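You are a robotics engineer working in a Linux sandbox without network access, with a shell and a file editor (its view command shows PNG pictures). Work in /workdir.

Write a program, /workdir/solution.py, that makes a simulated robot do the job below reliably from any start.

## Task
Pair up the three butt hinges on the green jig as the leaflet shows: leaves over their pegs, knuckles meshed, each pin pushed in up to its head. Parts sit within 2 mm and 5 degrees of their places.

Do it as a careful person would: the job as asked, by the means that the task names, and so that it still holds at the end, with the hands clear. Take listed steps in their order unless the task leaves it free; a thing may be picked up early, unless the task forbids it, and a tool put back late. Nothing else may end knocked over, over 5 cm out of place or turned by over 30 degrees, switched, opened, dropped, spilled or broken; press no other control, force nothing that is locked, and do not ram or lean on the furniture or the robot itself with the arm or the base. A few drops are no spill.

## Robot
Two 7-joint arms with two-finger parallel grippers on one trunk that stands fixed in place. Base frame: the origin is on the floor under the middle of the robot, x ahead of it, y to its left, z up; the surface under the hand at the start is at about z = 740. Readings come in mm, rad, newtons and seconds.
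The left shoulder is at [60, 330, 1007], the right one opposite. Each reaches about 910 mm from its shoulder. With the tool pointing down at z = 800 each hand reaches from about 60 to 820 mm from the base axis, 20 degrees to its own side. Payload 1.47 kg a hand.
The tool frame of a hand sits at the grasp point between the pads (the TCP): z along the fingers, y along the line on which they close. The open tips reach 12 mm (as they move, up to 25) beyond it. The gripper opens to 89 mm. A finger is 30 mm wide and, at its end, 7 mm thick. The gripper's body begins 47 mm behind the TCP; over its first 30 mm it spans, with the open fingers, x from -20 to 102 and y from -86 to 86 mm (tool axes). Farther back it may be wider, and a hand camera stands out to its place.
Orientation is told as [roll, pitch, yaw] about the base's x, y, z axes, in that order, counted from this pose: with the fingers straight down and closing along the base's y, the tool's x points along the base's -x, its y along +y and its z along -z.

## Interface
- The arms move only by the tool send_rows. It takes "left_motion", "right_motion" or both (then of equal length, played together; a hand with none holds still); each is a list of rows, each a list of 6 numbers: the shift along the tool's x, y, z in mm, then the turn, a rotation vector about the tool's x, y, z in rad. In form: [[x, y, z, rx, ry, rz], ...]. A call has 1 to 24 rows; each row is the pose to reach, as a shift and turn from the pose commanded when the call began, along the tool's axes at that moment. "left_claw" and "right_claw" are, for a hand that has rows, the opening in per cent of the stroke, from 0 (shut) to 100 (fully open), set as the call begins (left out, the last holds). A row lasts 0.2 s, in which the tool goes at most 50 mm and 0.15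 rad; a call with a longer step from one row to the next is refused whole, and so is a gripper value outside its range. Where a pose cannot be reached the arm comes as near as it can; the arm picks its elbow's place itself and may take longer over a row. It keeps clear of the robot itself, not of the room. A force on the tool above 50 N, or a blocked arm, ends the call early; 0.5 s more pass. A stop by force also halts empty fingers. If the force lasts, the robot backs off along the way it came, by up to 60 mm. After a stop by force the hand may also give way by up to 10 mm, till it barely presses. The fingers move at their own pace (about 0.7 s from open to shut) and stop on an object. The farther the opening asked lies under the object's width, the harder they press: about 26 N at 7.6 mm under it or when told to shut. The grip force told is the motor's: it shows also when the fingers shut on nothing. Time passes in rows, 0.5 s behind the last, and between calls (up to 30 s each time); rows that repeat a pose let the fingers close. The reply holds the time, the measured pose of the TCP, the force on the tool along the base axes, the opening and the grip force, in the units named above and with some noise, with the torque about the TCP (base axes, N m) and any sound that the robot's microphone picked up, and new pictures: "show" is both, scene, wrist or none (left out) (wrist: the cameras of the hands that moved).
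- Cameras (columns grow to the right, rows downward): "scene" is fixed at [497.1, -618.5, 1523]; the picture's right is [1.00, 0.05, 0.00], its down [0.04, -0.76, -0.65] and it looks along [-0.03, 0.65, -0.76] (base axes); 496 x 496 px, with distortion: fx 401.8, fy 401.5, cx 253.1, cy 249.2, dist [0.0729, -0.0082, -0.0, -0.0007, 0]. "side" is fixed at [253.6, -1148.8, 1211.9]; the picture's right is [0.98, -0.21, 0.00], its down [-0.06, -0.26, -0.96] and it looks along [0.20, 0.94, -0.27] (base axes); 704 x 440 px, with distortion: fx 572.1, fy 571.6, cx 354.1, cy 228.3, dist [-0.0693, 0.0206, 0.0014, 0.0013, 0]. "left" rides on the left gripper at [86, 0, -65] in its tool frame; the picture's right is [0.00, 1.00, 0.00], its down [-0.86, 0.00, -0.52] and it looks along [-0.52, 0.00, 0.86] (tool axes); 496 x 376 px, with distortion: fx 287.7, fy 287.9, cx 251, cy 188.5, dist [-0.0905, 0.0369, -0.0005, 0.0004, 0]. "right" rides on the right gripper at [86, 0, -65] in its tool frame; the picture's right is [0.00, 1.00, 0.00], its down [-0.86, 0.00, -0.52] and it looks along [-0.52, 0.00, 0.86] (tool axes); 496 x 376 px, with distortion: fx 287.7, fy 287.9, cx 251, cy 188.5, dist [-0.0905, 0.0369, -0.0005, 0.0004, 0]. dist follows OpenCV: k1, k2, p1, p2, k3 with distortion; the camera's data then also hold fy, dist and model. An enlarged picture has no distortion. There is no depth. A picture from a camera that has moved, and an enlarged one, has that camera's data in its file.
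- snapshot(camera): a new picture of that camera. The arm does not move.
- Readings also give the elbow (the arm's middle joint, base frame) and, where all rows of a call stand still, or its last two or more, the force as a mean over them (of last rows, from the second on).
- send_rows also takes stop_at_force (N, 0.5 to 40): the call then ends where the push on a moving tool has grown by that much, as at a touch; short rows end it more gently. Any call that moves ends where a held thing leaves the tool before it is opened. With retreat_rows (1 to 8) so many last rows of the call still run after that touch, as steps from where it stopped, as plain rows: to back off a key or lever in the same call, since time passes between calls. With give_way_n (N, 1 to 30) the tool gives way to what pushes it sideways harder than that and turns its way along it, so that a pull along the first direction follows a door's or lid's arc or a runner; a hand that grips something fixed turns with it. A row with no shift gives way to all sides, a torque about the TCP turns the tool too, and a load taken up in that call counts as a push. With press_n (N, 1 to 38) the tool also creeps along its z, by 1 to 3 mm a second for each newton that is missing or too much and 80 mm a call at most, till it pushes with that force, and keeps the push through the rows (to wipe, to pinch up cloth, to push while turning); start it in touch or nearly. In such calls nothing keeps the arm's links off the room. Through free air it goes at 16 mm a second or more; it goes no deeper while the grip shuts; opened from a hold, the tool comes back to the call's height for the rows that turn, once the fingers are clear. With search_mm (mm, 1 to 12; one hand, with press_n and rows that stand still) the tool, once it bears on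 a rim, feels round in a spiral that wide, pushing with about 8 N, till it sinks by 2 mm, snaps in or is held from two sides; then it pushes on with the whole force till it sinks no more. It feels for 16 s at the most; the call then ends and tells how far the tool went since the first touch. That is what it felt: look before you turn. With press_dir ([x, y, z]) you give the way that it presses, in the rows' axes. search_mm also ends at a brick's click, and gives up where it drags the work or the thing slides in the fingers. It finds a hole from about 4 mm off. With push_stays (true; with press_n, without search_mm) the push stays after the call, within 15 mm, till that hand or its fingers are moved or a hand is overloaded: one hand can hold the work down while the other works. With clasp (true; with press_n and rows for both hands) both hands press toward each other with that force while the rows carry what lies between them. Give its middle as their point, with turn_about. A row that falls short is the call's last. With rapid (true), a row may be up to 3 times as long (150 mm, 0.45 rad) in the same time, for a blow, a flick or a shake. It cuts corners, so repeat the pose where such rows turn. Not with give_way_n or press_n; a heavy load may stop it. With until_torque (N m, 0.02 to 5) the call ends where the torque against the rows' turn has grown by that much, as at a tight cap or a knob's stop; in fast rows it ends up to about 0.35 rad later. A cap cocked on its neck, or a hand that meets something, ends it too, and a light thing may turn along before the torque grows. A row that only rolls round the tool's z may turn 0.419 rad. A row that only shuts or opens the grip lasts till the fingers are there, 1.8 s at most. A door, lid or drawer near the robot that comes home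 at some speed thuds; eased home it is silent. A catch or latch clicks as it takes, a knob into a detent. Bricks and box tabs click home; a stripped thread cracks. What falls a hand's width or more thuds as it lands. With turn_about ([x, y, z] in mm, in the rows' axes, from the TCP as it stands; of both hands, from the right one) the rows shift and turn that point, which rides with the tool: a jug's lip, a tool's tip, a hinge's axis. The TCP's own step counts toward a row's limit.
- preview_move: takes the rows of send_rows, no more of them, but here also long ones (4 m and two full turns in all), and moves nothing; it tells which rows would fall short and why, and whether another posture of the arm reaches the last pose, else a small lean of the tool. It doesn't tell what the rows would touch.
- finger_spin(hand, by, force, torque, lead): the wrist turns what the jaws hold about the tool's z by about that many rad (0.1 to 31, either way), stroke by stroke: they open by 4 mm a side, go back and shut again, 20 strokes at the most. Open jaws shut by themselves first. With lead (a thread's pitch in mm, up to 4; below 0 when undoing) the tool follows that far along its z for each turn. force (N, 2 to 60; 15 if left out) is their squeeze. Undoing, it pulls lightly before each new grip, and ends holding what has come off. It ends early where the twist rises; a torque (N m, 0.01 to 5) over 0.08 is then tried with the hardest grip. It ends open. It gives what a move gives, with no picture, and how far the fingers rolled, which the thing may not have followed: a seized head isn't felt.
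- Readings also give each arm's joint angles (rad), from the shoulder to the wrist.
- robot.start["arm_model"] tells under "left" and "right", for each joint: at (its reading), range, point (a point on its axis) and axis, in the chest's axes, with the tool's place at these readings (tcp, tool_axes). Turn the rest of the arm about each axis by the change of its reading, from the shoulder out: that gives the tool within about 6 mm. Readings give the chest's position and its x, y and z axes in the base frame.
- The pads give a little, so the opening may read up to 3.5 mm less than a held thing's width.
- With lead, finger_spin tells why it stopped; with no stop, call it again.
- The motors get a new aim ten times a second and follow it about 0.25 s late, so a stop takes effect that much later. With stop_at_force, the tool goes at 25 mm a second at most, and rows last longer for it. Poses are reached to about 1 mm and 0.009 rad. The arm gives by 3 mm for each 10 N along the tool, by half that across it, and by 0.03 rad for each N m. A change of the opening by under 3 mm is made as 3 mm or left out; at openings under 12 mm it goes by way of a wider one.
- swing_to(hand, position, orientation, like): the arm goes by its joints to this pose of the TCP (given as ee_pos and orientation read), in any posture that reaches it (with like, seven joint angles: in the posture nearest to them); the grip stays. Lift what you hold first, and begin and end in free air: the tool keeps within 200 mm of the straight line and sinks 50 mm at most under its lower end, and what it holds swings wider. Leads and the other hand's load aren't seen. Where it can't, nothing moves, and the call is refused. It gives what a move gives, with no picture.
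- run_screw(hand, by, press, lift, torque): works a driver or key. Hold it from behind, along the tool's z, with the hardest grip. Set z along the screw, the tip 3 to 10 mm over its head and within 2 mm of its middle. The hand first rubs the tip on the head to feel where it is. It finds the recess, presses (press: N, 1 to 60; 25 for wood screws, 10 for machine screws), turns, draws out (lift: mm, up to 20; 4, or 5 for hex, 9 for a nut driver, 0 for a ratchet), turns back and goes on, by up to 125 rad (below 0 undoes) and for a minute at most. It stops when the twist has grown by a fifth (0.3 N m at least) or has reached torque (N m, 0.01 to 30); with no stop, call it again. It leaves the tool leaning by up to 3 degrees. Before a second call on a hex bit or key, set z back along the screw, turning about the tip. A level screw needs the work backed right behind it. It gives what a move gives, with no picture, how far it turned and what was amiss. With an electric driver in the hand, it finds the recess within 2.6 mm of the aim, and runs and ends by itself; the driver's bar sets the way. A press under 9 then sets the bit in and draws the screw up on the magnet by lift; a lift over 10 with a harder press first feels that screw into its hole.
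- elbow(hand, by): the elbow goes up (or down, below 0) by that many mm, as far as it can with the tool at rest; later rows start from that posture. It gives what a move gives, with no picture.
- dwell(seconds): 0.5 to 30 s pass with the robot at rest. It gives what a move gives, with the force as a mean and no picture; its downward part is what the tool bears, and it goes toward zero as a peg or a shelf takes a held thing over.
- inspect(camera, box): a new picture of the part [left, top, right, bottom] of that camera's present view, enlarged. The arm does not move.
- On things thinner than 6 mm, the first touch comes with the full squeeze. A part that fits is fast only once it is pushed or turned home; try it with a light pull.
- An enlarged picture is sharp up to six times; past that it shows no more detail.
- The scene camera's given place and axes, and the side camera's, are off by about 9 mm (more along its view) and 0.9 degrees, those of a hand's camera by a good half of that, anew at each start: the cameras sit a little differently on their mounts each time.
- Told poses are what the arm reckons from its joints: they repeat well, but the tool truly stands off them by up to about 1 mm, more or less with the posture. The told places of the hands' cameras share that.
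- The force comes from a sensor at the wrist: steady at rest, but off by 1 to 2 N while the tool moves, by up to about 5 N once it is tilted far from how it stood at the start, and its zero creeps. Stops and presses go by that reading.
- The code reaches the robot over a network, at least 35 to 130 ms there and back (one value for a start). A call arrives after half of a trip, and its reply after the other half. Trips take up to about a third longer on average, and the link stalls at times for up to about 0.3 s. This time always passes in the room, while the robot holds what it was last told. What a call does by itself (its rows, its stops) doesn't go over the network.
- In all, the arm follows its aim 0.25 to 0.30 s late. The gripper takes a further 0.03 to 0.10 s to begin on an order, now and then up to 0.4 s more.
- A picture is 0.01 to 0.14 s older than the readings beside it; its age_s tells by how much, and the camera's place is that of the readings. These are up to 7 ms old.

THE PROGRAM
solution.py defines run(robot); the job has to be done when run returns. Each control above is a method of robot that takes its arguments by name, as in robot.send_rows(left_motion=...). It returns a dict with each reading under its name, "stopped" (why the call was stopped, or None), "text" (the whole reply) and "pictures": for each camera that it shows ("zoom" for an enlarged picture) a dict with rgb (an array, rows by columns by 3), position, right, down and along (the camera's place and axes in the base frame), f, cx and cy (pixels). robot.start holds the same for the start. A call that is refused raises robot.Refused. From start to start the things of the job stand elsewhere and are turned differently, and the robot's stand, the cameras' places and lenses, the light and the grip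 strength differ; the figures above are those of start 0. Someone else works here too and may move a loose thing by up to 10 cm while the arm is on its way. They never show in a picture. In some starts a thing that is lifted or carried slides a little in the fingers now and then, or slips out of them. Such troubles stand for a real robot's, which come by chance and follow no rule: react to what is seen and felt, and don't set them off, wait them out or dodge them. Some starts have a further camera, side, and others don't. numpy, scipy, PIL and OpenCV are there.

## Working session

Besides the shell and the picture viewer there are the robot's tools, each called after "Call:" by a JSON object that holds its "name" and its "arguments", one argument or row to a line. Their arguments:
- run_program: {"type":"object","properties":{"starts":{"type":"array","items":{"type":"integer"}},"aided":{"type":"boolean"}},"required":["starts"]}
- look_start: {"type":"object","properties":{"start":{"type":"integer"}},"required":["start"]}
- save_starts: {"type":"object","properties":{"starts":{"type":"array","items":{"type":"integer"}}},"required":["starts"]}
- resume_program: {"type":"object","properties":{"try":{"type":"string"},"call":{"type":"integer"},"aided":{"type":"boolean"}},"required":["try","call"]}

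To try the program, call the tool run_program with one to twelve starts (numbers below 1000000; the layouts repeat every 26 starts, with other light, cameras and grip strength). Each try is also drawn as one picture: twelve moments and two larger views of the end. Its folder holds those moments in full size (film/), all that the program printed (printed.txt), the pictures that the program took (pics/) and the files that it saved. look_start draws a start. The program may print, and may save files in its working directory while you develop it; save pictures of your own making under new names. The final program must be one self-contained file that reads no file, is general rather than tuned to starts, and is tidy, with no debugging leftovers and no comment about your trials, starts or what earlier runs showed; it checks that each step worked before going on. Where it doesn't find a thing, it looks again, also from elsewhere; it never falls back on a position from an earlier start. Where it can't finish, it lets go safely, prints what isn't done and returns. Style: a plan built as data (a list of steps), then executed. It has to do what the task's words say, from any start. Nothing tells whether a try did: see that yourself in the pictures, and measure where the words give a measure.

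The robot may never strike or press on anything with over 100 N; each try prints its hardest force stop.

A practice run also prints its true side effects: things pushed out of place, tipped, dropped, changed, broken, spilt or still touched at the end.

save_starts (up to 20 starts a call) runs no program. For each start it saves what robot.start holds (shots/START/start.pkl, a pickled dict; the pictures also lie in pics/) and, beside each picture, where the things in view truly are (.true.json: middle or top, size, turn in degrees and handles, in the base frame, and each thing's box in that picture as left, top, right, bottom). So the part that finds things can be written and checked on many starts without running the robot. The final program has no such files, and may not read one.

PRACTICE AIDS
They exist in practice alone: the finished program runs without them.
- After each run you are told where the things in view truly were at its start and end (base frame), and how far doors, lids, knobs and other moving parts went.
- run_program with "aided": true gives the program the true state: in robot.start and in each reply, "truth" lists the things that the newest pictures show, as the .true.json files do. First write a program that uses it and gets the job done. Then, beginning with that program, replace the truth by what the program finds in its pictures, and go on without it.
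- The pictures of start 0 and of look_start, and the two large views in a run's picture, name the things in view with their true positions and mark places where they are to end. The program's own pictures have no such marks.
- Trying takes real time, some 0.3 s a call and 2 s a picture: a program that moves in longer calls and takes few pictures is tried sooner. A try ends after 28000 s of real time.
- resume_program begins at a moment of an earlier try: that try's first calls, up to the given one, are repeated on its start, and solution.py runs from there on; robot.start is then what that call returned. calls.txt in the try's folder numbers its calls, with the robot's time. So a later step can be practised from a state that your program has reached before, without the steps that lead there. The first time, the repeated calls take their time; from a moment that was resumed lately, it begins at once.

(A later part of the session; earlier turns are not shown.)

```bash
cd /workdir; cat src/c_vision.py src/d_search.py
```

```text
# ---------------------------------------------------------------- fitting models to pictures

def ramp(values, low, high):
    return np.clip((values - low) / (high - low), 0, 1)


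def standing_out(colours, ground):
    """How clearly colours differ from a ground; in brightness alone it takes more than a shadow."""
    change = 100 * np.log((colours + 40.0) / (ground + 40.0))
    return ramp(norm(change - 0.85 * change.mean(-1, keepdims=True), axis=-1), 4, 10)


class View:
    """A hand camera's picture, freed of distortion.

    `mount` leads from the camera's told place to its true one; `backdrop` is an earlier view from the same place.
    """

    def __init__(self, picture, gap, mount, backdrop=None):
        self.hand, self.backdrop = hand_model(round(gap * 4) / 4), backdrop
        self.told = frame(picture["position"])
        self.told[:3, :3] = Rotation.from_matrix(np.c_[picture["right"], picture["down"], picture["along"]]).as_matrix()
        self.remount(mount)
        self.lens = np.array([[picture["f"], 0, picture["cx"]],
                              [0, picture.get("fy", picture["f"]), picture["cy"]], [0, 0, 1]])
        self.size = picture["rgb"].shape[1::-1]
        maps = cv2.initUndistortRectifyMap(self.lens, np.array(picture.get("dist", np.zeros(5))), None,
                                           self.lens, self.size, cv2.CV_32FC1)
        image = cv2.remap(picture["rgb"].astype(np.float32), *maps, cv2.INTER_CUBIC, borderMode=cv2.BORDER_REPLICATE)
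        self.image = cv2.GaussianBlur(image.clip(0, 255), (0, 0), 0.7)
        logs = 100 * np.log(self.image + 40)
        self.hues = logs - logs.mean(2, keepdims=True)

    def remount(self, mount):
        self.camera, self.from_tool = self.told @ mount, inv(CAMERA @ mount)

    def pixels(self, points):
        """Where points given in the camera's frame appear."""
        rays = points @ self.lens.T
        return rays[:, :2] / rays[:, 2:].clip(1, None)

    def contains(self, pixels, margin=3):
        return ((pixels > margin) & (pixels < np.array(self.size) - 1 - margin)).all(1)

    def sight(self, model, pose, sought=True):
        """A sighting of a model whose pose in the base frame is what `pose()` gives."""
        from_base = inv(self.camera)
        return Sighting(self, model, lambda: from_base @ pose(), sought)

    def sight_hand(self):
        return Sighting(self, self.hand, lambda: self.from_tool, sought=False)

    @cached_property
    def ridges(self):
        """Brightest along the middle of bands, as wide as an enlarged pin, that are new since the backdrop."""
        around = cv2.medianBlur(self.image.astype(np.uint8), 41)
        before = self.backdrop.image * np.median((self.image + 1) / (self.backdrop.image + 1))
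        odd = np.minimum(standing_out(self.image, around), standing_out(self.image, before))
        return 10 * cv2.GaussianBlur(odd, (0, 0), 3.5).astype(np.float32)

    def edges_near(self, pixels, normals, radius, cue):
        """Offset along each normal to the likeliest edge or ridge, and its contrast over the grain."""
        image = {"colour": self.image, "hue": self.hues}[cue] if cue != "ridge" else self.ridges
        steps = np.arange(-radius - 1, radius + 1.1, 0.5)
        line = pixels[:, None] + steps[:, None] * normals[:, None]
        along = normals[:, None, ::-1] * (-1, 1)
        profile = np.mean([cv2.remap(image, (line + k * along).astype(np.float32), None, cv2.INTER_LINEAR,
                                     borderMode=cv2.BORDER_REPLICATE) for k in (-1.5, 0, 1.5)], axis=0)
        if cue == "ridge":
            slope = profile[:, 1:-1]
        else:
            grain = 0.3 + np.median(norm(image[1::8] - image[:-1:8], axis=2))
            slope = norm(profile[:, 2:] - profile[:, :-2], axis=2) / grain
        before, here, after, steps = slope[:, :-2], slope[:, 1:-1], slope[:, 2:], steps[2:-2]
        peaks = here * ((here > before) & (here >= after))
        best = np.arange(len(pixels)), (np.sqrt(peaks) * np.exp(-0.8 * (steps / radius) ** 2)).argmax(1)
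        fine = (before - after)[best] / np.minimum((before - 2 * here + after)[best], -1e-6)
        return steps[best[1]] + 0.25 * fine.clip(-1, 1), peaks[best]


class Unknown:
    """A pose to be fitted: a first guess, and how far off it may be along and about its axes."""

    def __init__(self, guess, shifts, turns):
        self.guess, self.offset = guess, np.zeros(6)
        self.spread = np.r_[np.broadcast_to(shifts, 3), np.broadcast_to(turns, 3)]
        self.pose = guess

    def move(self, step):
        self.offset = self.offset + step
        self.pose = self.guess @ frame(self.offset[:3], self.offset[3:])


@dataclass
class Sighting:
    """A model in a picture; `place()` gives its pose in the camera's frame."""
    view: View
    model: Model
    place: callable
    sought: bool = True     # otherwise it only hides what lies behind it
    reach: float = 99.0     # its edges are never looked for farther off, in pixels
    support: float = 0.0    # share of its edges that the picture bears out
    shown: float = 0.0      # share of its edges that are in view

    def measure(self, others, radius):
        """Edge samples in view: indices, their normals in the picture, offsets found, weights."""
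        pose = self.place()
        index = outline = self.model.outline(inv(pose)[:3, 3])
        index = index[self.view.contains(self.view.pixels(apply(pose, self.model.points[index])))]
        for other in others:
            if other is not self and other.view is self.view:
                to_other = inv(other.place())
                index = index[~other.model.hides(apply(to_other @ pose, self.model.points[index]), to_other[:3, 3])]
        self.shown, self.support = len(index) / len(outline), 0.0
        if len(index) < 8:
            return None
        points = self.model.points[index]
        pixels = self.view.pixels(apply(pose, points))
        along = self.view.pixels(apply(pose, points + 0.01 * self.model.tangents[index])) - pixels
        length = norm(along, axis=1)
        normals = along[:, ::-1] * (-1, 1) / length[:, None]
        radius = min(radius, self.reach) * (3 if self.model.cue == "ridge" else 1)
        offsets, contrast = self.view.edges_near(pixels, normals, radius, self.model.cue)
        if self.model.cue == "hue":     # depending on the light, a bright thing seems a little thinner or thicker
            swollen = self.view.pixels(apply(pose, points + 0.01 * sum(self.model.normals)[index]))
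            outward = np.sign(((swollen - pixels) * normals).sum(1))
            offsets -= outward * np.clip(np.mean(outward * offsets.clip(-2, 2)), -1, 1)
        weights = self.model.weights[index] ** 2 * np.minimum(length / length.mean(), 1)
        self.support = np.average((abs(offsets) < 0.9) & (contrast > 1.5), weights=weights)
        weights = weights * (contrast / 5).clip(0, 1) ** 2 / (1 + (3 * offsets / radius) ** 2) ** 2
        return index, normals, offsets, weights


def fit(sightings, unknowns, radii=(8, 6, 4, 3, 2, 2)):
    """Move the unknowns until the models' edges lie on those of the pictures."""
    spread = np.concatenate([unknown.spread for unknown in unknowns])
    for radius in radii:
        matrix = np.eye(len(spread))
        vector = -np.concatenate([unknown.offset for unknown in unknowns]) / spread
        for sighting in sightings:
            if not sighting.sought or not (samples := sighting.measure(sightings, radius)):
                continue
            index, normals, offsets, weights = samples
            points = sighting.model.anchors[index]
            pixels, columns = sighting.view.pixels(apply(sighting.place(), points)), []
            for unknown in unknowns:
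                for nudge in np.diag(unknown.spread / 1000):
                    unknown.move(nudge)
                    moves = sighting.view.pixels(apply(sighting.place(), points)) - pixels
                    columns.append(1000 * (moves * normals).sum(1))
                    unknown.move(-nudge)
            jacobian = np.array(columns)
            matrix += (jacobian * weights) @ jacobian.T
            vector += (jacobian * weights) @ offsets
        for unknown, step in zip(unknowns, (np.linalg.solve(matrix, vector) * spread).reshape(-1, 6)):
            unknown.move(step)


def shift_by_fingers(views):
    """The camera's shift on its mount that best lays the fingers' outlines on the edges of some pictures."""
    shifts = np.array(list(product(np.arange(-15, 15.1, 0.75), repeat=2)))
    layers = [np.c_[shifts, np.full(len(shifts), z)] for z in range(-22, 23, 2)]
    scores = np.zeros((len(layers), len(shifts)))
    for view in views:
        index = view.hand.outline(CAMERA[:3, 3])[::3]
        points = apply(inv(CAMERA), view.hand.points[index])
        along = view.pixels(points + 0.01 * view.hand.tangents[index] @ CAMERA[:3, :3]) - view.pixels(points)
        normals = along[:, ::-1] * (-1, 1) / norm(along, axis=1, keepdims=True)
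        slopes = np.dstack(np.gradient(cv2.GaussianBlur(np.log(view.image.mean(2) + 20), (0, 0), 1.2))[::-1])
        for layer, score in zip(layers, scores):
            pixels = view.pixels((points - layer[:, None]).reshape(-1, 3)).reshape(len(layer), -1, 2)
            across = (cv2.remap(slopes, pixels.astype(np.float32), None, cv2.INTER_LINEAR) * normals).sum(2)
            score += np.sqrt(abs(across)).mean(1)
    return shift(*np.vstack(layers)[scores.argmax()])


def fit_mount(views, mount, jig):
    """(support of the jig, that of the fingers, camera's mount, jig's pose) from guesses of the last two.

    All pictures but the first show the fingers well.
    """
    mount, jig = Unknown(mount, 5, 0.012), Unknown(jig, (15, 15, 0.5), (0.001, 0.001, 0.05))
    slips = [Unknown(np.eye(4), 0.6, 0.002) for _ in views]
    jigs = [Sighting(view, JIG, lambda view=view, slip=slip: inv(view.told @ slip.pose @ mount.pose) @ jig.pose)
            for view, slip in zip(views, slips)]
    hands = [Sighting(view, view.hand, lambda: inv(CAMERA @ mount.pose), view is not views[0], 3) for view in views]
    fit(hands, [mount], (3, 2))
    fit(jigs + hands, [jig], (10, 8))
    fit(jigs + hands, [mount, jig] + slips, (8, 7, 6, 5, 4, 3, 3, 2, 2))
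    return *(np.mean([seen.support for seen in some]) for some in (jigs, hands[1:])), mount.pose, jig.pose

# ---------------------------------------------------------------- finding things by their colour

UNSEEN = 0.3            # the tint taken for places that a picture does not show
ALL_YAWS = np.arange(72) * math.pi / 36


def silhouette(shape, outlines):
    """Mask of the convex hulls of some sets of pixels."""
    mask = np.zeros(shape, np.uint8)
    for pixels in outlines:
        cv2.fillConvexPoly(mask, cv2.convexHull((16 * pixels).astype(np.int32)), 255, cv2.LINE_AA, 4)
    return mask.astype(np.float32) / 255


def wood_colour(view):
    """Log colour of the bench, which fills most of a picture taken from high up."""
    return np.median(np.log(view.image + 10).reshape(-1, 3), axis=0)


def tint(view, wood, name, known):
    """How much each pixel looks like a finish, the jig's green or plain grey; fingers and known things are blanked."""
    red, green, blue = np.moveaxis(np.log(view.image + 10) - wood, 2, 0)
    yellow, pale = 2 * green - red - blue, blue - red
    plain = ramp(yellow, 0.25, 0.1)
    grey, glare = plain * ramp(pale, 0.1, 0.28), 0.7 * ramp(view.image[..., 1], 215, 245)
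    values = {"green": ramp(green - red, 0.3, 0.45),
              "grey": ramp(pale, 0.1, 0.28),
              "steel": np.maximum(grey * ramp(green, -0.9, 0.1), glare),
              "brass": np.maximum(ramp(yellow, 0.1, 0.28) * ramp(pale, 0.25, 0.05), glare),
              "black": np.maximum(grey * ramp(green, 0.6, -0.1),
                                  0.6 * plain * ramp(pale, -0.08, 0.12) * ramp(green, -0.1, -0.35))}[name]
    blanked = [(view.hand, view.from_tool, 7)] + [(model, inv(view.camera) @ pose, 1) for model, pose in known]
    for model, pose, rim in blanked:
        outlines = [view.pixels(apply(pose, solid.corners)) for solid in model.solids]
        covered = cv2.dilate(silhouette(red.shape, outlines), np.ones((rim, rim)))
        values = values * (1 - covered) + UNSEEN * covered
    return values.astype(np.float32)


class Plan:
    """The tint that some pictures show, laid on a level plane; rows run along y, columns along x."""

    def __init__(self, views, wood, name, height, cells=560, known=()):
        cameras = [view.camera for view in views]
        centre = np.mean([pose[:3, 3] + pose[:3, 2] * (height - pose[2, 3]) / pose[2, 2] for pose in cameras], axis=0)
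        self.step = max(1.0, (cameras[0][2, 3] - height) / views[0].lens[0, 0])
        self.origin = centre[:2] - cells / 2 * self.step
        to_base = np.array([[self.step, 0, self.origin[0]], [0, self.step, self.origin[1]], [0, 0, height], [0, 0, 1]])
        self.values = np.mean([
            cv2.warpPerspective(tint(view, wood, name, known), view.lens @ inv(view.camera)[:3] @ to_base,
                                (cells, cells), flags=cv2.INTER_LINEAR | cv2.WARP_INVERSE_MAP, borderValue=UNSEEN)
            for view in views], axis=0)

    def matches(self, model, rest, yaws=ALL_YAWS, count=1):
        """The best (score, pose) of a model that lies as at `rest`, but shifted and turned on the plane."""
        rest = shift(*-apply(rest, model.middle)[:2]) @ rest
        half, scores = int(model.radius / self.step) + 6, []
        for yaw in yaws:
            inside = silhouette((2 * half + 1,) * 2, [apply(turn(z=yaw) @ rest, solid.corners)[:, :2] / self.step + half
                                                      for solid in model.solids])
            around = cv2.dilate(inside, np.ones((9, 9))) - inside
            scores.append(cv2.filter2D(self.values, -1, inside / inside.sum() - 1.5 * around / around.sum()))
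        scores, found = np.array(scores), []
        best = scores.max(0)
        for _ in range(count):
            _, score, _, (u, v) = cv2.minMaxLoc(best)
            place = shift(*self.origin + self.step * np.array([u, v])) @ turn(z=yaws[scores[:, v, u].argmax()])
            found.append((score, place @ rest))
            cv2.circle(best, (u, v), int(25 / self.step), 0, -1)
        return found


def match_jig(view, wood):
    plan = Plan([view], wood, "green", BENCH_Z + 12)
    return plan.matches(JIG, shift(z=BENCH_Z), np.linspace(-0.2, 0.2, 17))[0]


def match_part(views, wood, part, rest, count=1, cells=560, known=()):
    plan = Plan(views, wood, part.hinge.finish, apply(rest, part.model.points)[:, 2].mean(), cells, known)
    return plan.matches(part.model, rest, count=count)


def sticking_out(view, pin, seat):
    """How far something that differs from the bench on both sides reaches out from the mouth of a pin's hinge."""
    reach = np.arange(1.0, pin.hinge.length + 25)
    lines = [view.pixels(apply(inv(view.camera) @ seat, block(-reach, (y,), (0,)))) for y in (-11, 11, -1.5, 0, 1.5)]
    left, right, *middle = cv2.remap(view.image, np.float32(lines), None, cv2.INTER_LINEAR)
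    values = np.minimum(standing_out(np.array(middle), left), standing_out(np.array(middle), right)).mean(0)
    return np.r_[0, np.cumsum(values - 0.6)].argmax()


def wall_beside(view, wood, jig):
    """The y at which the bench ends on the left, or at which the picture of it does."""
    plan = Plan([view], wood, "grey", BENCH_Z)
    ys = plan.origin[1] + plan.step * np.arange(len(plan.values))
    greyness = np.median(plan.values[:, 230:380], axis=1)
    return ys[(ys > jig[1, 3] + 280) & (greyness > 0.9 * UNSEEN)].min(initial=ys[-1])
```

Call:
{"name": "run_program", "arguments": {
  "starts": [91,92,93,94,95,96,97,98,99,100,101,102],
  "aided": false
}}

```text
start 91: the program ran to its end; ended at 627 s after 376 calls; force stops 0; side effects: none; picture: runs/069_start91/film.png
truly, at the start (base frame, mm): steel three-knuckle leaf middle [544.0, 240.0, 768.0], turned 115.0 degrees; steel two-knuckle leaf middle [415.0, -191.0, 768.0], turned -127.0 degrees; steel button-head pin middle [625.0, -200.0, 765.0], turned -71.0 degrees; brass three-knuckle leaf middle [484.0, 371.0, 768.0], turned 115.0 degrees; brass two-knuckle leaf middle [372.0, -248.0, 768.0], turned -127.0 degrees; brass button-head pin middle [635.0, -249.0, 765.0], turned -71.0 degrees; black three-knuckle leaf middle [514.0, 305.0, 768.0], turned 115.0 degrees; black two-knuckle leaf middle [458.0, -133.0, 768.0], turned -127.0 degrees; black button-head pin middle [646.0, -298.0, 765.0], turned -71.0 degrees; parts board middle [415.0, -191.0, 751.0], turned -127.0 degrees; parts board middle [514.0, 305.0, 751.0], turned -65.0 degrees; pin cradle middle [633.0, -249.0, 752.0], turned -71.0 degrees; grooved roller middle [529.0, -500.0, 748.0], turned -90.0 degrees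; grooved roller middle [514.0, -575.0, 748.0], turned -90.0 degrees; grooved roller middle [599.0, -545.0, 748.0], turned -90.0 degrees
truly, at the end (base frame, mm): steel three-knuckle leaf middle [664.0, 154.0, 780.0], turned 90.0 degrees; steel two-knuckle leaf middle [664.0, 122.0, 780.0], turned -90.0 degrees; steel button-head pin middle [657.0, 138.0, 780.0], turned -90.0 degrees; brass three-knuckle leaf middle [658.0, 54.0, 780.0], turned 90.0 degrees; brass two-knuckle leaf middle [658.0, 26.0, 780.0], turned -90.0 degrees; brass button-head pin middle [652.0, 40.0, 780.0], turned -90.0 degrees; black three-knuckle leaf middle [652.0, -45.0, 780.0], turned 90.0 degrees; black two-knuckle leaf middle [652.0, -71.0, 780.0], turned -90.0 degrees; black button-head pin middle [645.0, -58.0, 780.0], turned -90.0 degrees; parts board middle [415.0, -191.0, 751.0], turned -127.0 degrees; parts board middle [514.0, 305.0, 751.0], turned -65.0 degrees; grooved roller middle [529.0, -500.0, 748.0], turned -90.0 degrees; pin cradle middle [633.0, -249.0, 752.0], turned -71.0 degrees; grooved roller middle [514.0, -575.0, 748.0], turned -90.0 degrees; grooved roller middle [599.0, -545.0, 748.0], turned -90.0 degrees
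Could not push the steel pin in up to its head: it slipped out of the fingers.
Could not push the steel pin in up to its head: it slipped out of the fingers.
All three hinges are paired up.

start 92: the program ran to its end; ended at 591 s after 365 calls; force stops 0; side effects: none; picture: runs/069_start92/film.png
truly, at the start (base frame, mm): steel three-knuckle leaf middle [686.0, 352.0, 768.0], turned 113.0 degrees; steel two-knuckle leaf middle [530.0, -68.0, 768.0], turned -58.0 degrees; steel button-head pin middle [713.0, -157.0, 765.0], turned -80.0 degrees; brass three-knuckle leaf middle [630.0, 485.0, 768.0], turned 113.0 degrees; brass two-knuckle leaf middle [568.0, -129.0, 768.0], turned -58.0 degrees; brass button-head pin middle [715.0, -207.0, 765.0], turned -80.0 degrees; black three-knuckle leaf middle [658.0, 419.0, 768.0], turned 113.0 degrees; black two-knuckle leaf middle [492.0, -7.0, 768.0], turned -58.0 degrees; black button-head pin middle [718.0, -258.0, 765.0], turned -80.0 degrees; parts board middle [530.0, -68.0, 751.0], turned -58.0 degrees; parts board middle [658.0, 419.0, 751.0], turned -67.0 degrees; grooved roller middle [529.0, -450.0, 748.0], turned -90.0 degrees; pin cradle middle [713.0, -207.0, 752.0], turned -80.0 degrees; leaflet middle [853.0, 90.0, 873.0], turned -90.0 degrees
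truly, at the end (base frame, mm): steel three-knuckle leaf middle [664.0, 204.0, 780.0], turned 90.0 degrees; steel two-knuckle leaf middle [664.0, 172.0, 780.0], turned -90.0 degrees; steel button-head pin middle [657.0, 188.0, 780.0], turned -90.0 degrees; brass three-knuckle leaf middle [658.0, 104.0, 780.0], turned 90.0 degrees; brass two-knuckle leaf middle [658.0, 75.0, 780.0], turned -90.0 degrees; brass button-head pin middle [652.0, 90.0, 780.0], turned -90.0 degrees; black three-knuckle leaf middle [652.0, 5.0, 780.0], turned 90.0 degrees; black two-knuckle leaf middle [652.0, -21.0, 780.0], turned -90.0 degrees; black button-head pin middle [645.0, -8.0, 780.0], turned -90.0 degrees; parts board middle [530.0, -68.0, 751.0], turned -58.0 degrees; grooved roller middle [529.0, -450.0, 748.0], turned -90.0 degrees; parts board middle [658.0, 419.0, 751.0], turned -67.0 degrees; grooved roller middle [514.0, -525.0, 748.0], turned -90.0 degrees; grooved roller middle [599.0, -495.0, 748.0], turned -90.0 degrees; pin cradle middle [713.0, -208.0, 752.0], turned -80.0 degrees
Could not push the steel pin in up to its head: it slipped out of the fingers.
All three hinges are paired up.

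start 93: the program ran to its end; ended at 525 s after 333 calls; force stops 0; side effects: none; picture: runs/069_start93/film.png
truly, at the start (base frame, mm): steel three-knuckle leaf middle [619.0, 339.0, 768.0], turned 119.0 degrees; steel two-knuckle leaf middle [540.0, -198.0, 768.0], turned -111.0 degrees; steel button-head pin middle [698.0, -121.0, 765.0], turned -91.0 degrees; brass three-knuckle leaf middle [548.0, 465.0, 768.0], turned 119.0 degrees; brass two-knuckle leaf middle [514.0, -265.0, 768.0], turned -111.0 degrees; brass button-head pin middle [691.0, -171.0, 765.0], turned -91.0 degrees; black three-knuckle leaf middle [583.0, 402.0, 768.0], turned 119.0 degrees; black two-knuckle leaf middle [566.0, -131.0, 768.0], turned -111.0 degrees; black button-head pin middle [684.0, -220.0, 765.0], turned -91.0 degrees; brass wire guide middle [559.0, -685.0, 756.0], turned -90.0 degrees; parts board middle [583.0, 402.0, 751.0], turned -61.0 degrees; grooved roller middle [569.0, -600.0, 748.0], turned -90.0 degrees; brass wire guide middle [559.0, -780.0, 756.0], turned -90.0 degrees; grooved roller middle [564.0, -525.0, 748.0], turned -90.0 degrees; grooved roller middle [654.0, -575.0, 748.0], turned -90.0 degrees; grooved roller middle [579.0, -450.0, 748.0], turned -90.0 degrees
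truly, at the end (base frame, mm): steel three-knuckle leaf middle [714.0, 204.0, 780.0], turned 90.0 degrees; steel two-knuckle leaf middle [714.0, 172.0, 780.0], turned -90.0 degrees; steel button-head pin middle [708.0, 188.0, 780.0], turned -90.0 degrees; brass three-knuckle leaf middle [708.0, 104.0, 780.0], turned 90.0 degrees; brass two-knuckle leaf middle [708.0, 75.0, 780.0], turned -90.0 degrees; brass button-head pin middle [702.0, 90.0, 780.0], turned -90.0 degrees; black three-knuckle leaf middle [702.0, 5.0, 780.0], turned 91.0 degrees; black two-knuckle leaf middle [702.0, -21.0, 780.0], turned -90.0 degrees; black button-head pin middle [696.0, -8.0, 780.0], turned -90.0 degrees; parts board middle [540.0, -198.0, 751.0], turned -111.0 degrees; parts board middle [583.0, 402.0, 751.0], turned -61.0 degrees; grooved roller middle [579.0, -450.0, 748.0], turned -90.0 degrees; pin cradle middle [689.0, -170.0, 752.0], turned -91.0 degrees; grooved roller middle [564.0, -525.0, 748.0], turned -90.0 degrees
All three hinges are paired up.

start 94: the program ran to its end; ended at 523 s after 333 calls; force stops 0; side effects: none; picture: runs/069_start94/film.png
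truly, at the start (base frame, mm): steel three-knuckle leaf middle [494.0, 239.0, 768.0], turned 94.0 degrees; steel two-knuckle leaf middle [503.0, -38.0, 768.0], turned -98.0 degrees; steel button-head pin middle [648.0, -56.0, 765.0], turned -92.0 degrees; brass three-knuckle leaf middle [483.0, 383.0, 768.0], turned 94.0 degrees; brass two-knuckle leaf middle [493.0, -109.0, 768.0], turned -98.0 degrees; brass button-head pin middle [640.0, -106.0, 765.0], turned -92.0 degrees; black three-knuckle leaf middle [488.0, 311.0, 768.0], turned 94.0 degrees; black two-knuckle leaf middle [512.0, 33.0, 768.0], turned -98.0 degrees; black button-head pin middle [632.0, -155.0, 765.0], turned -92.0 degrees; parts board middle [488.0, 311.0, 751.0], turned -86.0 degrees; parts board middle [503.0, -38.0, 751.0], turned -98.0 degrees; pin cradle middle [638.0, -105.0, 752.0], turned -92.0 degrees
truly, at the end (base frame, mm): steel three-knuckle leaf middle [664.0, 254.0, 780.0], turned 90.0 degrees; steel two-knuckle leaf middle [664.0, 222.0, 780.0], turned -90.0 degrees; steel button-head pin middle [657.0, 238.0, 780.0], turned -90.0 degrees; brass three-knuckle leaf middle [658.0, 155.0, 780.0], turned 90.0 degrees; brass two-knuckle leaf middle [658.0, 126.0, 780.0], turned -90.0 degrees; brass button-head pin middle [651.0, 140.0, 780.0], turned -90.0 degrees; black three-knuckle leaf middle [652.0, 55.0, 780.0], turned 90.0 degrees; black two-knuckle leaf middle [652.0, 29.0, 780.0], turned -90.0 degrees; black button-head pin middle [645.0, 42.0, 780.0], turned -90.0 degrees; parts board middle [488.0, 311.0, 751.0], turned -86.0 degrees; parts board middle [502.0, -38.0, 751.0], turned -98.0 degrees; grooved roller middle [529.0, -400.0, 748.0], turned -90.0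 degrees; pin cradle middle [638.0, -105.0, 752.0], turned -92.0 degrees; grooved roller middle [514.0, -475.0, 748.0], turned -90.0 degrees; grooved roller middle [599.0, -445.0, 748.0], turned -90.0 degrees
All three hinges are paired up.

start 95: the program ran to its end; ended at 554 s after 344 calls; force stops 0; side effects: none; picture: runs/069_start95/film.png
truly, at the start (base frame, mm): steel three-knuckle leaf middle [664.0, 249.0, 768.0], turned 118.0 degrees; steel two-knuckle leaf middle [603.0, -224.0, 768.0], turned -87.0 degrees; steel button-head pin middle [730.0, -213.0, 765.0], turned -91.0 degrees; brass three-knuckle leaf middle [597.0, 376.0, 768.0], turned 118.0 degrees; brass two-knuckle leaf middle [606.0, -296.0, 768.0], turned -87.0 degrees; brass button-head pin middle [723.0, -263.0, 765.0], turned -91.0 degrees; black three-knuckle leaf middle [631.0, 312.0, 768.0], turned 118.0 degrees; black two-knuckle leaf middle [599.0, -152.0, 768.0], turned -87.0 degrees; black button-head pin middle [715.0, -313.0, 765.0], turned -91.0 degrees; grooved roller middle [564.0, -625.0, 748.0], turned -90.0 degrees; grooved roller middle [569.0, -700.0, 748.0], turned -90.0 degrees; grooved roller middle [579.0, -550.0, 748.0], turned -90.0 degrees; brass wire guide middle [559.0, -785.0, 756.0], turned -90.0 degrees
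truly, at the end (base frame, mm): steel three-knuckle leaf middle [714.0, 104.0, 780.0], turned 90.0 degrees; steel two-knuckle leaf middle [714.0, 72.0, 780.0], turned -90.0 degrees; steel button-head pin middle [707.0, 88.0, 780.0], turned -90.0 degrees; brass three-knuckle leaf middle [708.0, 4.0, 780.0], turned 90.0 degrees; brass two-knuckle leaf middle [708.0, -24.0, 780.0], turned -90.0 degrees; brass button-head pin middle [702.0, -10.0, 780.0], turned -90.0 degrees; black three-knuckle leaf middle [702.0, -95.0, 780.0], turned 90.0 degrees; black two-knuckle leaf middle [702.0, -121.0, 780.0], turned -91.0 degrees; black button-head pin middle [695.0, -108.0, 780.0], turned -90.0 degrees; parts board middle [631.0, 312.0, 751.0], turned -62.0 degrees; parts board middle [603.0, -224.0, 751.0], turned -87.0 degrees; grooved roller middle [579.0, -550.0, 748.0], turned -90.0 degrees; grooved roller middle [564.0, -625.0, 748.0], turned -90.0 degrees
All three hinges are paired up.

start 96: the program ran to its end; ended at 533 s after 336 calls; force stops 0; side effects: none; picture: runs/069_start96/film.png
truly, at the start (base frame, mm): steel three-knuckle leaf middle [498.0, 197.0, 768.0], turned 104.0 degrees; steel two-knuckle leaf middle [523.0, -141.0, 768.0], turned -73.0 degrees; steel button-head pin middle [667.0, -164.0, 765.0], turned -80.0 degrees; brass three-knuckle leaf middle [464.0, 337.0, 768.0], turned 104.0 degrees; brass two-knuckle leaf middle [544.0, -210.0, 768.0], turned -73.0 degrees; brass button-head pin middle [669.0, -215.0, 765.0], turned -80.0 degrees; black three-knuckle leaf middle [481.0, 267.0, 768.0], turned 104.0 degrees; black two-knuckle leaf middle [502.0, -72.0, 768.0], turned -73.0 degrees; black button-head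 pin middle [672.0, -265.0, 765.0], turned -80.0 degrees; parts board middle [523.0, -141.0, 751.0], turned -73.0 degrees; parts board middle [481.0, 267.0, 751.0], turned -76.0 degrees; pin cradle middle [667.0, -214.0, 752.0], turned -80.0 degrees; grooved roller middle [529.0, -450.0, 748.0], turned -90.0 degrees; grooved roller middle [599.0, -495.0, 748.0], turned -90.0 degrees; grooved roller middle [514.0, -525.0, 748.0], turned -90.0 degrees; black slide block middle [689.0, -505.0, 754.0], turned -90.0 degrees
truly, at the end (base frame, mm): steel three-knuckle leaf middle [664.0, 204.0, 780.0], turned 90.0 degrees; steel two-knuckle leaf middle [664.0, 172.0, 780.0], turned -90.0 degrees; steel button-head pin middle [657.0, 188.0, 780.0], turned -90.0 degrees; brass three-knuckle leaf middle [658.0, 105.0, 780.0], turned 90.0 degrees; brass two-knuckle leaf middle [658.0, 75.0, 780.0], turned -90.0 degrees; brass button-head pin middle [651.0, 90.0, 780.0], turned -90.0 degrees; black three-knuckle leaf middle [652.0, 5.0, 780.0], turned 91.0 degrees; black two-knuckle leaf middle [652.0, -21.0, 780.0], turned -90.0 degrees; black button-head pin middle [646.0, -8.0, 780.0], turned -90.0 degrees; parts board middle [523.0, -141.0, 751.0], turned -73.0 degrees; parts board middle [481.0, 267.0, 751.0], turned -76.0 degrees; grooved roller middle [529.0, -450.0, 748.0], turned -90.0 degrees; pin cradle middle [667.0, -215.0, 752.0], turned -80.0 degrees; grooved roller middle [514.0, -525.0, 748.0], turned -90.0 degrees; grooved roller middle [599.0, -495.0, 748.0], turned -90.0 degrees
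All three hinges are paired up.

start 97: the program ran to its end; ended at 561 s after 334 calls; force stops 0; side effects: none; picture: runs/069_start97/film.png
truly, at the start (base frame, mm): steel three-knuckle leaf middle [585.0, 250.0, 768.0], turned 51.0 degrees; steel two-knuckle leaf middle [592.0, -207.0, 768.0], turned -77.0 degrees; steel button-head pin middle [740.0, -197.0, 765.0], turned -75.0 degrees; brass three-knuckle leaf middle [675.0, 362.0, 768.0], turned 51.0 degrees; brass two-knuckle leaf middle [609.0, -277.0, 768.0], turned -77.0 degrees; brass button-head pin middle [747.0, -247.0, 765.0], turned -75.0 degrees; black three-knuckle leaf middle [630.0, 306.0, 768.0], turned 51.0 degrees; black two-knuckle leaf middle [575.0, -137.0, 768.0], turned -77.0 degrees; black button-head pin middle [754.0, -297.0, 765.0], turned -75.0 degrees; parts board middle [592.0, -207.0, 751.0], turned -77.0 degrees; pin cradle middle [745.0, -247.0, 752.0], turned -75.0 degrees; grooved roller middle [629.0, -500.0, 748.0], turned -90.0 degrees; grooved roller middle [614.0, -575.0, 748.0], turned -90.0 degrees; grooved roller middle [699.0, -545.0, 748.0], turned -90.0 degrees
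truly, at the end (base frame, mm): steel three-knuckle leaf middle [764.0, 154.0, 780.0], turned 90.0 degrees; steel two-knuckle leaf middle [764.0, 122.0, 780.0], turned -90.0 degrees; steel button-head pin middle [758.0, 138.0, 780.0], turned -90.0 degrees; brass three-knuckle leaf middle [758.0, 54.0, 780.0], turned 90.0 degrees; brass two-knuckle leaf middle [758.0, 25.0, 780.0], turned -90.0 degrees; brass button-head pin middle [752.0, 40.0, 780.0], turned -90.0 degrees; black three-knuckle leaf middle [752.0, -45.0, 780.0], turned 91.0 degrees; black two-knuckle leaf middle [752.0, -71.0, 780.0], turned -90.0 degrees; black button-head pin middle [746.0, -58.0, 780.0], turned -89.0 degrees; parts board middle [592.0, -207.0, 751.0], turned -77.0 degrees; parts board middle [630.0, 306.0, 751.0], turned -129.0 degrees; grooved roller middle [629.0, -500.0, 748.0], turned -90.0 degrees
All three hinges are paired up.

start 98: the program ran to its end; ended at 600 s after 364 calls; force stops 0; side effects: none; picture: runs/069_start98/film.png
truly, at the start (base frame, mm): steel three-knuckle leaf middle [589.0, 164.0, 768.0], turned 86.0 degrees; steel two-knuckle leaf middle [602.0, -176.0, 768.0], turned -76.0 degrees; steel button-head pin middle [764.0, -267.0, 765.0], turned -99.0 degrees; brass three-knuckle leaf middle [600.0, 308.0, 768.0], turned 86.0 degrees; brass two-knuckle leaf middle [619.0, -246.0, 768.0], turned -76.0 degrees; brass button-head pin middle [750.0, -315.0, 765.0], turned -99.0 degrees; black three-knuckle leaf middle [595.0, 236.0, 768.0], turned 86.0 degrees; black two-knuckle leaf middle [585.0, -106.0, 768.0], turned -76.0 degrees; black button-head pin middle [736.0, -363.0, 765.0], turned -99.0 degrees; parts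 board middle [595.0, 236.0, 751.0], turned -94.0 degrees; parts board middle [602.0, -176.0, 751.0], turned -76.0 degrees
truly, at the end (base frame, mm): steel three-knuckle leaf middle [764.0, 104.0, 780.0], turned 90.0 degrees; steel two-knuckle leaf middle [764.0, 72.0, 780.0], turned -90.0 degrees; steel button-head pin middle [758.0, 88.0, 780.0], turned -90.0 degrees; brass three-knuckle leaf middle [758.0, 5.0, 780.0], turned 90.0 degrees; brass two-knuckle leaf middle [758.0, -24.0, 780.0], turned -90.0 degrees; brass button-head pin middle [751.0, -10.0, 780.0], turned -90.0 degrees; black three-knuckle leaf middle [752.0, -95.0, 780.0], turned 90.0 degrees; black two-knuckle leaf middle [752.0, -121.0, 780.0], turned -90.0 degrees; black button-head pin middle [745.0, -108.0, 780.0], turned -90.0 degrees; parts board middle [595.0, 236.0, 751.0], turned -94.0 degrees; parts board middle [602.0, -176.0, 751.0], turned -76.0 degrees; grooved roller middle [629.0, -550.0, 748.0], turned -90.0 degrees
Could not lay the steel three-knuckle leaf over its pegs: it slipped out of the fingers.
All three hinges are paired up.

start 99: the program ran to its end; ended at 580 s after 339 calls; force stops 0; side effects: none; picture: runs/069_start99/film.png
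truly, at the start (base frame, mm): steel three-knuckle leaf middle [435.0, 177.0, 768.0], turned 51.0 degrees; steel two-knuckle leaf middle [497.0, -168.0, 768.0], turned -60.0 degrees; steel button-head pin middle [690.0, -184.0, 765.0], turned -110.0 degrees; brass three-knuckle leaf middle [525.0, 290.0, 768.0], turned 51.0 degrees; brass two-knuckle leaf middle [533.0, -231.0, 768.0], turned -60.0 degrees; brass button-head pin middle [667.0, -229.0, 765.0], turned -110.0 degrees; black three-knuckle leaf middle [480.0, 234.0, 768.0], turned 51.0 degrees; black two-knuckle leaf middle [461.0, -106.0, 768.0], turned -60.0 degrees; black button-head pin middle [644.0, -274.0, 765.0], turned -110.0 degrees; parts board middle [497.0, -168.0, 751.0], turned -60.0 degrees; pin cradle middle [666.0, -228.0, 752.0], turned -110.0 degrees; parts board middle [480.0, 234.0, 751.0], turned -129.0 degrees; grooved roller middle [579.0, -500.0, 748.0], turned -90.0 degrees; grooved roller middle [564.0, -575.0, 748.0], turned -90.0 degrees; grooved roller middle [649.0, -545.0, 748.0], turned -90.0 degrees
truly, at the end (base frame, mm): steel three-knuckle leaf middle [714.0, 154.0, 780.0], turned 90.0 degrees; steel two-knuckle leaf middle [714.0, 122.0, 780.0], turned -90.0 degrees; steel button-head pin middle [707.0, 138.0, 780.0], turned -90.0 degrees; brass three-knuckle leaf middle [708.0, 54.0, 780.0], turned 90.0 degrees; brass two-knuckle leaf middle [708.0, 25.0, 780.0], turned -90.0 degrees; brass button-head pin middle [702.0, 40.0, 780.0], turned -90.0 degrees; black three-knuckle leaf middle [702.0, -45.0, 780.0], turned 91.0 degrees; black two-knuckle leaf middle [702.0, -71.0, 780.0], turned -90.0 degrees; black button-head pin middle [696.0, -58.0, 780.0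], turned -90.0 degrees; parts board middle [497.0, -168.0, 751.0], turned -60.0 degrees; parts board middle [480.0, 234.0, 751.0], turned -129.0 degrees; grooved roller middle [579.0, -500.0, 748.0], turned -90.0 degrees; pin cradle middle [665.0, -228.0, 752.0], turned -110.0 degrees; grooved roller middle [564.0, -575.0, 748.0], turned -90.0 degrees
All three hinges are paired up.

start 100: the program ran to its end; ended at 534 s after 333 calls; force stops 0; side effects: none; picture: runs/069_start100/film.png
truly, at the start (base frame, mm): steel three-knuckle leaf middle [611.0, 243.0, 768.0], turned 52.0 degrees; steel two-knuckle leaf middle [560.0, -162.0, 768.0], turned -101.0 degrees; steel button-head pin middle [770.0, -214.0, 765.0], turned -103.0 degrees; brass three-knuckle leaf middle [699.0, 357.0, 768.0], turned 52.0 degrees; brass two-knuckle leaf middle [547.0, -233.0, 768.0], turned -101.0 degrees; brass button-head pin middle [753.0, -262.0, 765.0], turned -103.0 degrees; black three-knuckle leaf middle [655.0, 300.0, 768.0], turned 52.0 degrees; black two-knuckle leaf middle [574.0, -92.0, 768.0], turned -101.0 degrees; black button-head pin middle [736.0, -309.0, 765.0], turned -103.0 degrees; parts board middle [560.0, -162.0, 751.0], turned -101.0 degrees; pin cradle middle [751.0, -261.0, 752.0], turned -103.0 degrees; grooved roller middle [629.0, -500.0, 748.0], turned -90.0 degrees; grooved roller middle [699.0, -545.0, 748.0], turned -90.0 degrees; grooved roller middle [614.0, -575.0, 748.0], turned -90.0 degrees; black slide block middle [789.0, -555.0, 754.0], turned -90.0 degrees
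truly, at the end (base frame, mm): steel three-knuckle leaf middle [764.0, 154.0, 780.0], turned 90.0 degrees; steel two-knuckle leaf middle [764.0, 122.0, 780.0], turned -90.0 degrees; steel button-head pin middle [758.0, 138.0, 780.0], turned -90.0 degrees; brass three-knuckle leaf middle [758.0, 55.0, 780.0], turned 90.0 degrees; brass two-knuckle leaf middle [758.0, 25.0, 780.0], turned -90.0 degrees; brass button-head pin middle [751.0, 40.0, 780.0], turned -90.0 degrees; black three-knuckle leaf middle [752.0, -45.0, 780.0], turned 90.0 degrees; black two-knuckle leaf middle [752.0, -71.0, 780.0], turned -90.0 degrees; black button-head pin middle [745.0, -58.0, 780.0], turned -89.0 degrees; parts board middle [560.0, -162.0, 751.0], turned -101.0 degrees; parts board middle [655.0, 300.0, 751.0], turned -128.0 degrees; grooved roller middle [629.0, -500.0, 748.0], turned -90.0 degrees
All three hinges are paired up.

start 101: the program ran to its end; ended at 578 s after 339 calls; force stops 0; side effects: none; picture: runs/069_start101/film.png
truly, at the start (base frame, mm): steel three-knuckle leaf middle [591.0, 254.0, 768.0], turned 108.0 degrees; steel two-knuckle leaf middle [505.0, -111.0, 768.0], turned -72.0 degrees; steel button-head pin middle [691.0, -219.0, 765.0], turned -67.0 degrees; brass three-knuckle leaf middle [548.0, 391.0, 768.0], turned 108.0 degrees; brass two-knuckle leaf middle [527.0, -180.0, 768.0], turned -72.0 degrees; brass button-head pin middle [705.0, -267.0, 765.0], turned -67.0 degrees; black three-knuckle leaf middle [569.0, 323.0, 768.0], turned 108.0 degrees; black two-knuckle leaf middle [483.0, -43.0, 768.0], turned -72.0 degrees; black button-head pin middle [719.0, -316.0, 765.0], turned -67.0 degrees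; parts board middle [505.0, -111.0, 751.0], turned -72.0 degrees; grooved roller middle [529.0, -500.0, 748.0], turned -90.0 degrees; pin cradle middle [703.0, -267.0, 752.0], turned -67.0 degrees; parts board middle [569.0, 323.0, 751.0], turned -72.0 degrees
truly, at the end (base frame, mm): steel three-knuckle leaf middle [664.0, 154.0, 780.0], turned 90.0 degrees; steel two-knuckle leaf middle [664.0, 122.0, 780.0], turned -90.0 degrees; steel button-head pin middle [658.0, 138.0, 780.0], turned -90.0 degrees; brass three-knuckle leaf middle [658.0, 54.0, 780.0], turned 90.0 degrees; brass two-knuckle leaf middle [658.0, 25.0, 780.0], turned -90.0 degrees; brass button-head pin middle [652.0, 40.0, 780.0], turned -90.0 degrees; black three-knuckle leaf middle [652.0, -45.0, 780.0], turned 91.0 degrees; black two-knuckle leaf middle [652.0, -71.0, 780.0], turned -90.0 degrees; black button-head pin middle [646.0, -58.0, 780.0], turned -90.0 degrees; parts board middle [569.0, 323.0, 751.0], turned -72.0 degrees; parts board middle [505.0, -111.0, 751.0], turned -72.0 degrees; grooved roller middle [529.0, -500.0, 748.0], turned -90.0 degrees; grooved roller middle [514.0, -575.0, 748.0], turned -90.0 degrees; pin cradle middle [703.0, -268.0, 752.0], turned -67.0 degrees; grooved roller middle [599.0, -545.0, 748.0], turned -90.0 degrees
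All three hinges are paired up.

start 102: the program ran to its end; ended at 539 s after 355 calls; force stops 0; side effects: none; picture: runs/069_start102/film.png
truly, at the start (base frame, mm): steel three-knuckle leaf middle [483.0, 351.0, 768.0], turned 79.0 degrees; steel two-knuckle leaf middle [561.0, -149.0, 768.0], turned -92.0 degrees; steel button-head pin middle [697.0, -94.0, 765.0], turned -86.0 degrees; brass three-knuckle leaf middle [510.0, 492.0, 768.0], turned 79.0 degrees; brass two-knuckle leaf middle [558.0, -221.0, 768.0], turned -92.0 degrees; brass button-head pin middle [695.0, -144.0, 765.0], turned -86.0 degrees; black three-knuckle leaf middle [497.0, 421.0, 768.0], turned 79.0 degrees; black two-knuckle leaf middle [563.0, -77.0, 768.0], turned -92.0 degrees; black button-head pin middle [693.0, -195.0, 765.0], turned -86.0 degrees; parts board middle [561.0, -149.0, 751.0], turned -92.0 degrees; parts board middle [497.0, 421.0, 751.0], turned -101.0 degrees; pin cradle middle [693.0, -144.0, 752.0], turned -86.0 degrees; grooved roller middle [529.0, -400.0, 748.0], turned -90.0 degrees
truly, at the end (base frame, mm): steel three-knuckle leaf middle [664.0, 254.0, 780.0], turned 90.0 degrees; steel two-knuckle leaf middle [664.0, 222.0, 780.0], turned -90.0 degrees; steel button-head pin middle [658.0, 238.0, 780.0], turned -90.0 degrees; brass three-knuckle leaf middle [658.0, 154.0, 780.0], turned 90.0 degrees; brass two-knuckle leaf middle [658.0, 125.0, 780.0], turned -90.0 degrees; brass button-head pin middle [652.0, 140.0, 780.0], turned -90.0 degrees; black three-knuckle leaf middle [652.0, 55.0, 780.0], turned 91.0 degrees; black two-knuckle leaf middle [652.0, 29.0, 780.0], turned -90.0 degrees; black button-head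 pin middle [646.0, 42.0, 780.0], turned -89.0 degrees; parts board middle [497.0, 421.0, 751.0], turned -101.0 degrees; parts board middle [561.0, -149.0, 751.0], turned -92.0 degrees; grooved roller middle [529.0, -400.0, 748.0], turned -90.0 degrees; grooved roller middle [514.0, -475.0, 748.0], turned -90.0 degrees; pin cradle middle [693.0, -144.0, 752.0], turned -86.0 degrees; grooved roller middle [599.0, -445.0, 748.0], turned -90.0 degrees
Could not lay the black two-knuckle leaf over its pegs: it slipped out of the fingers.
All three hinges are paired up.
```

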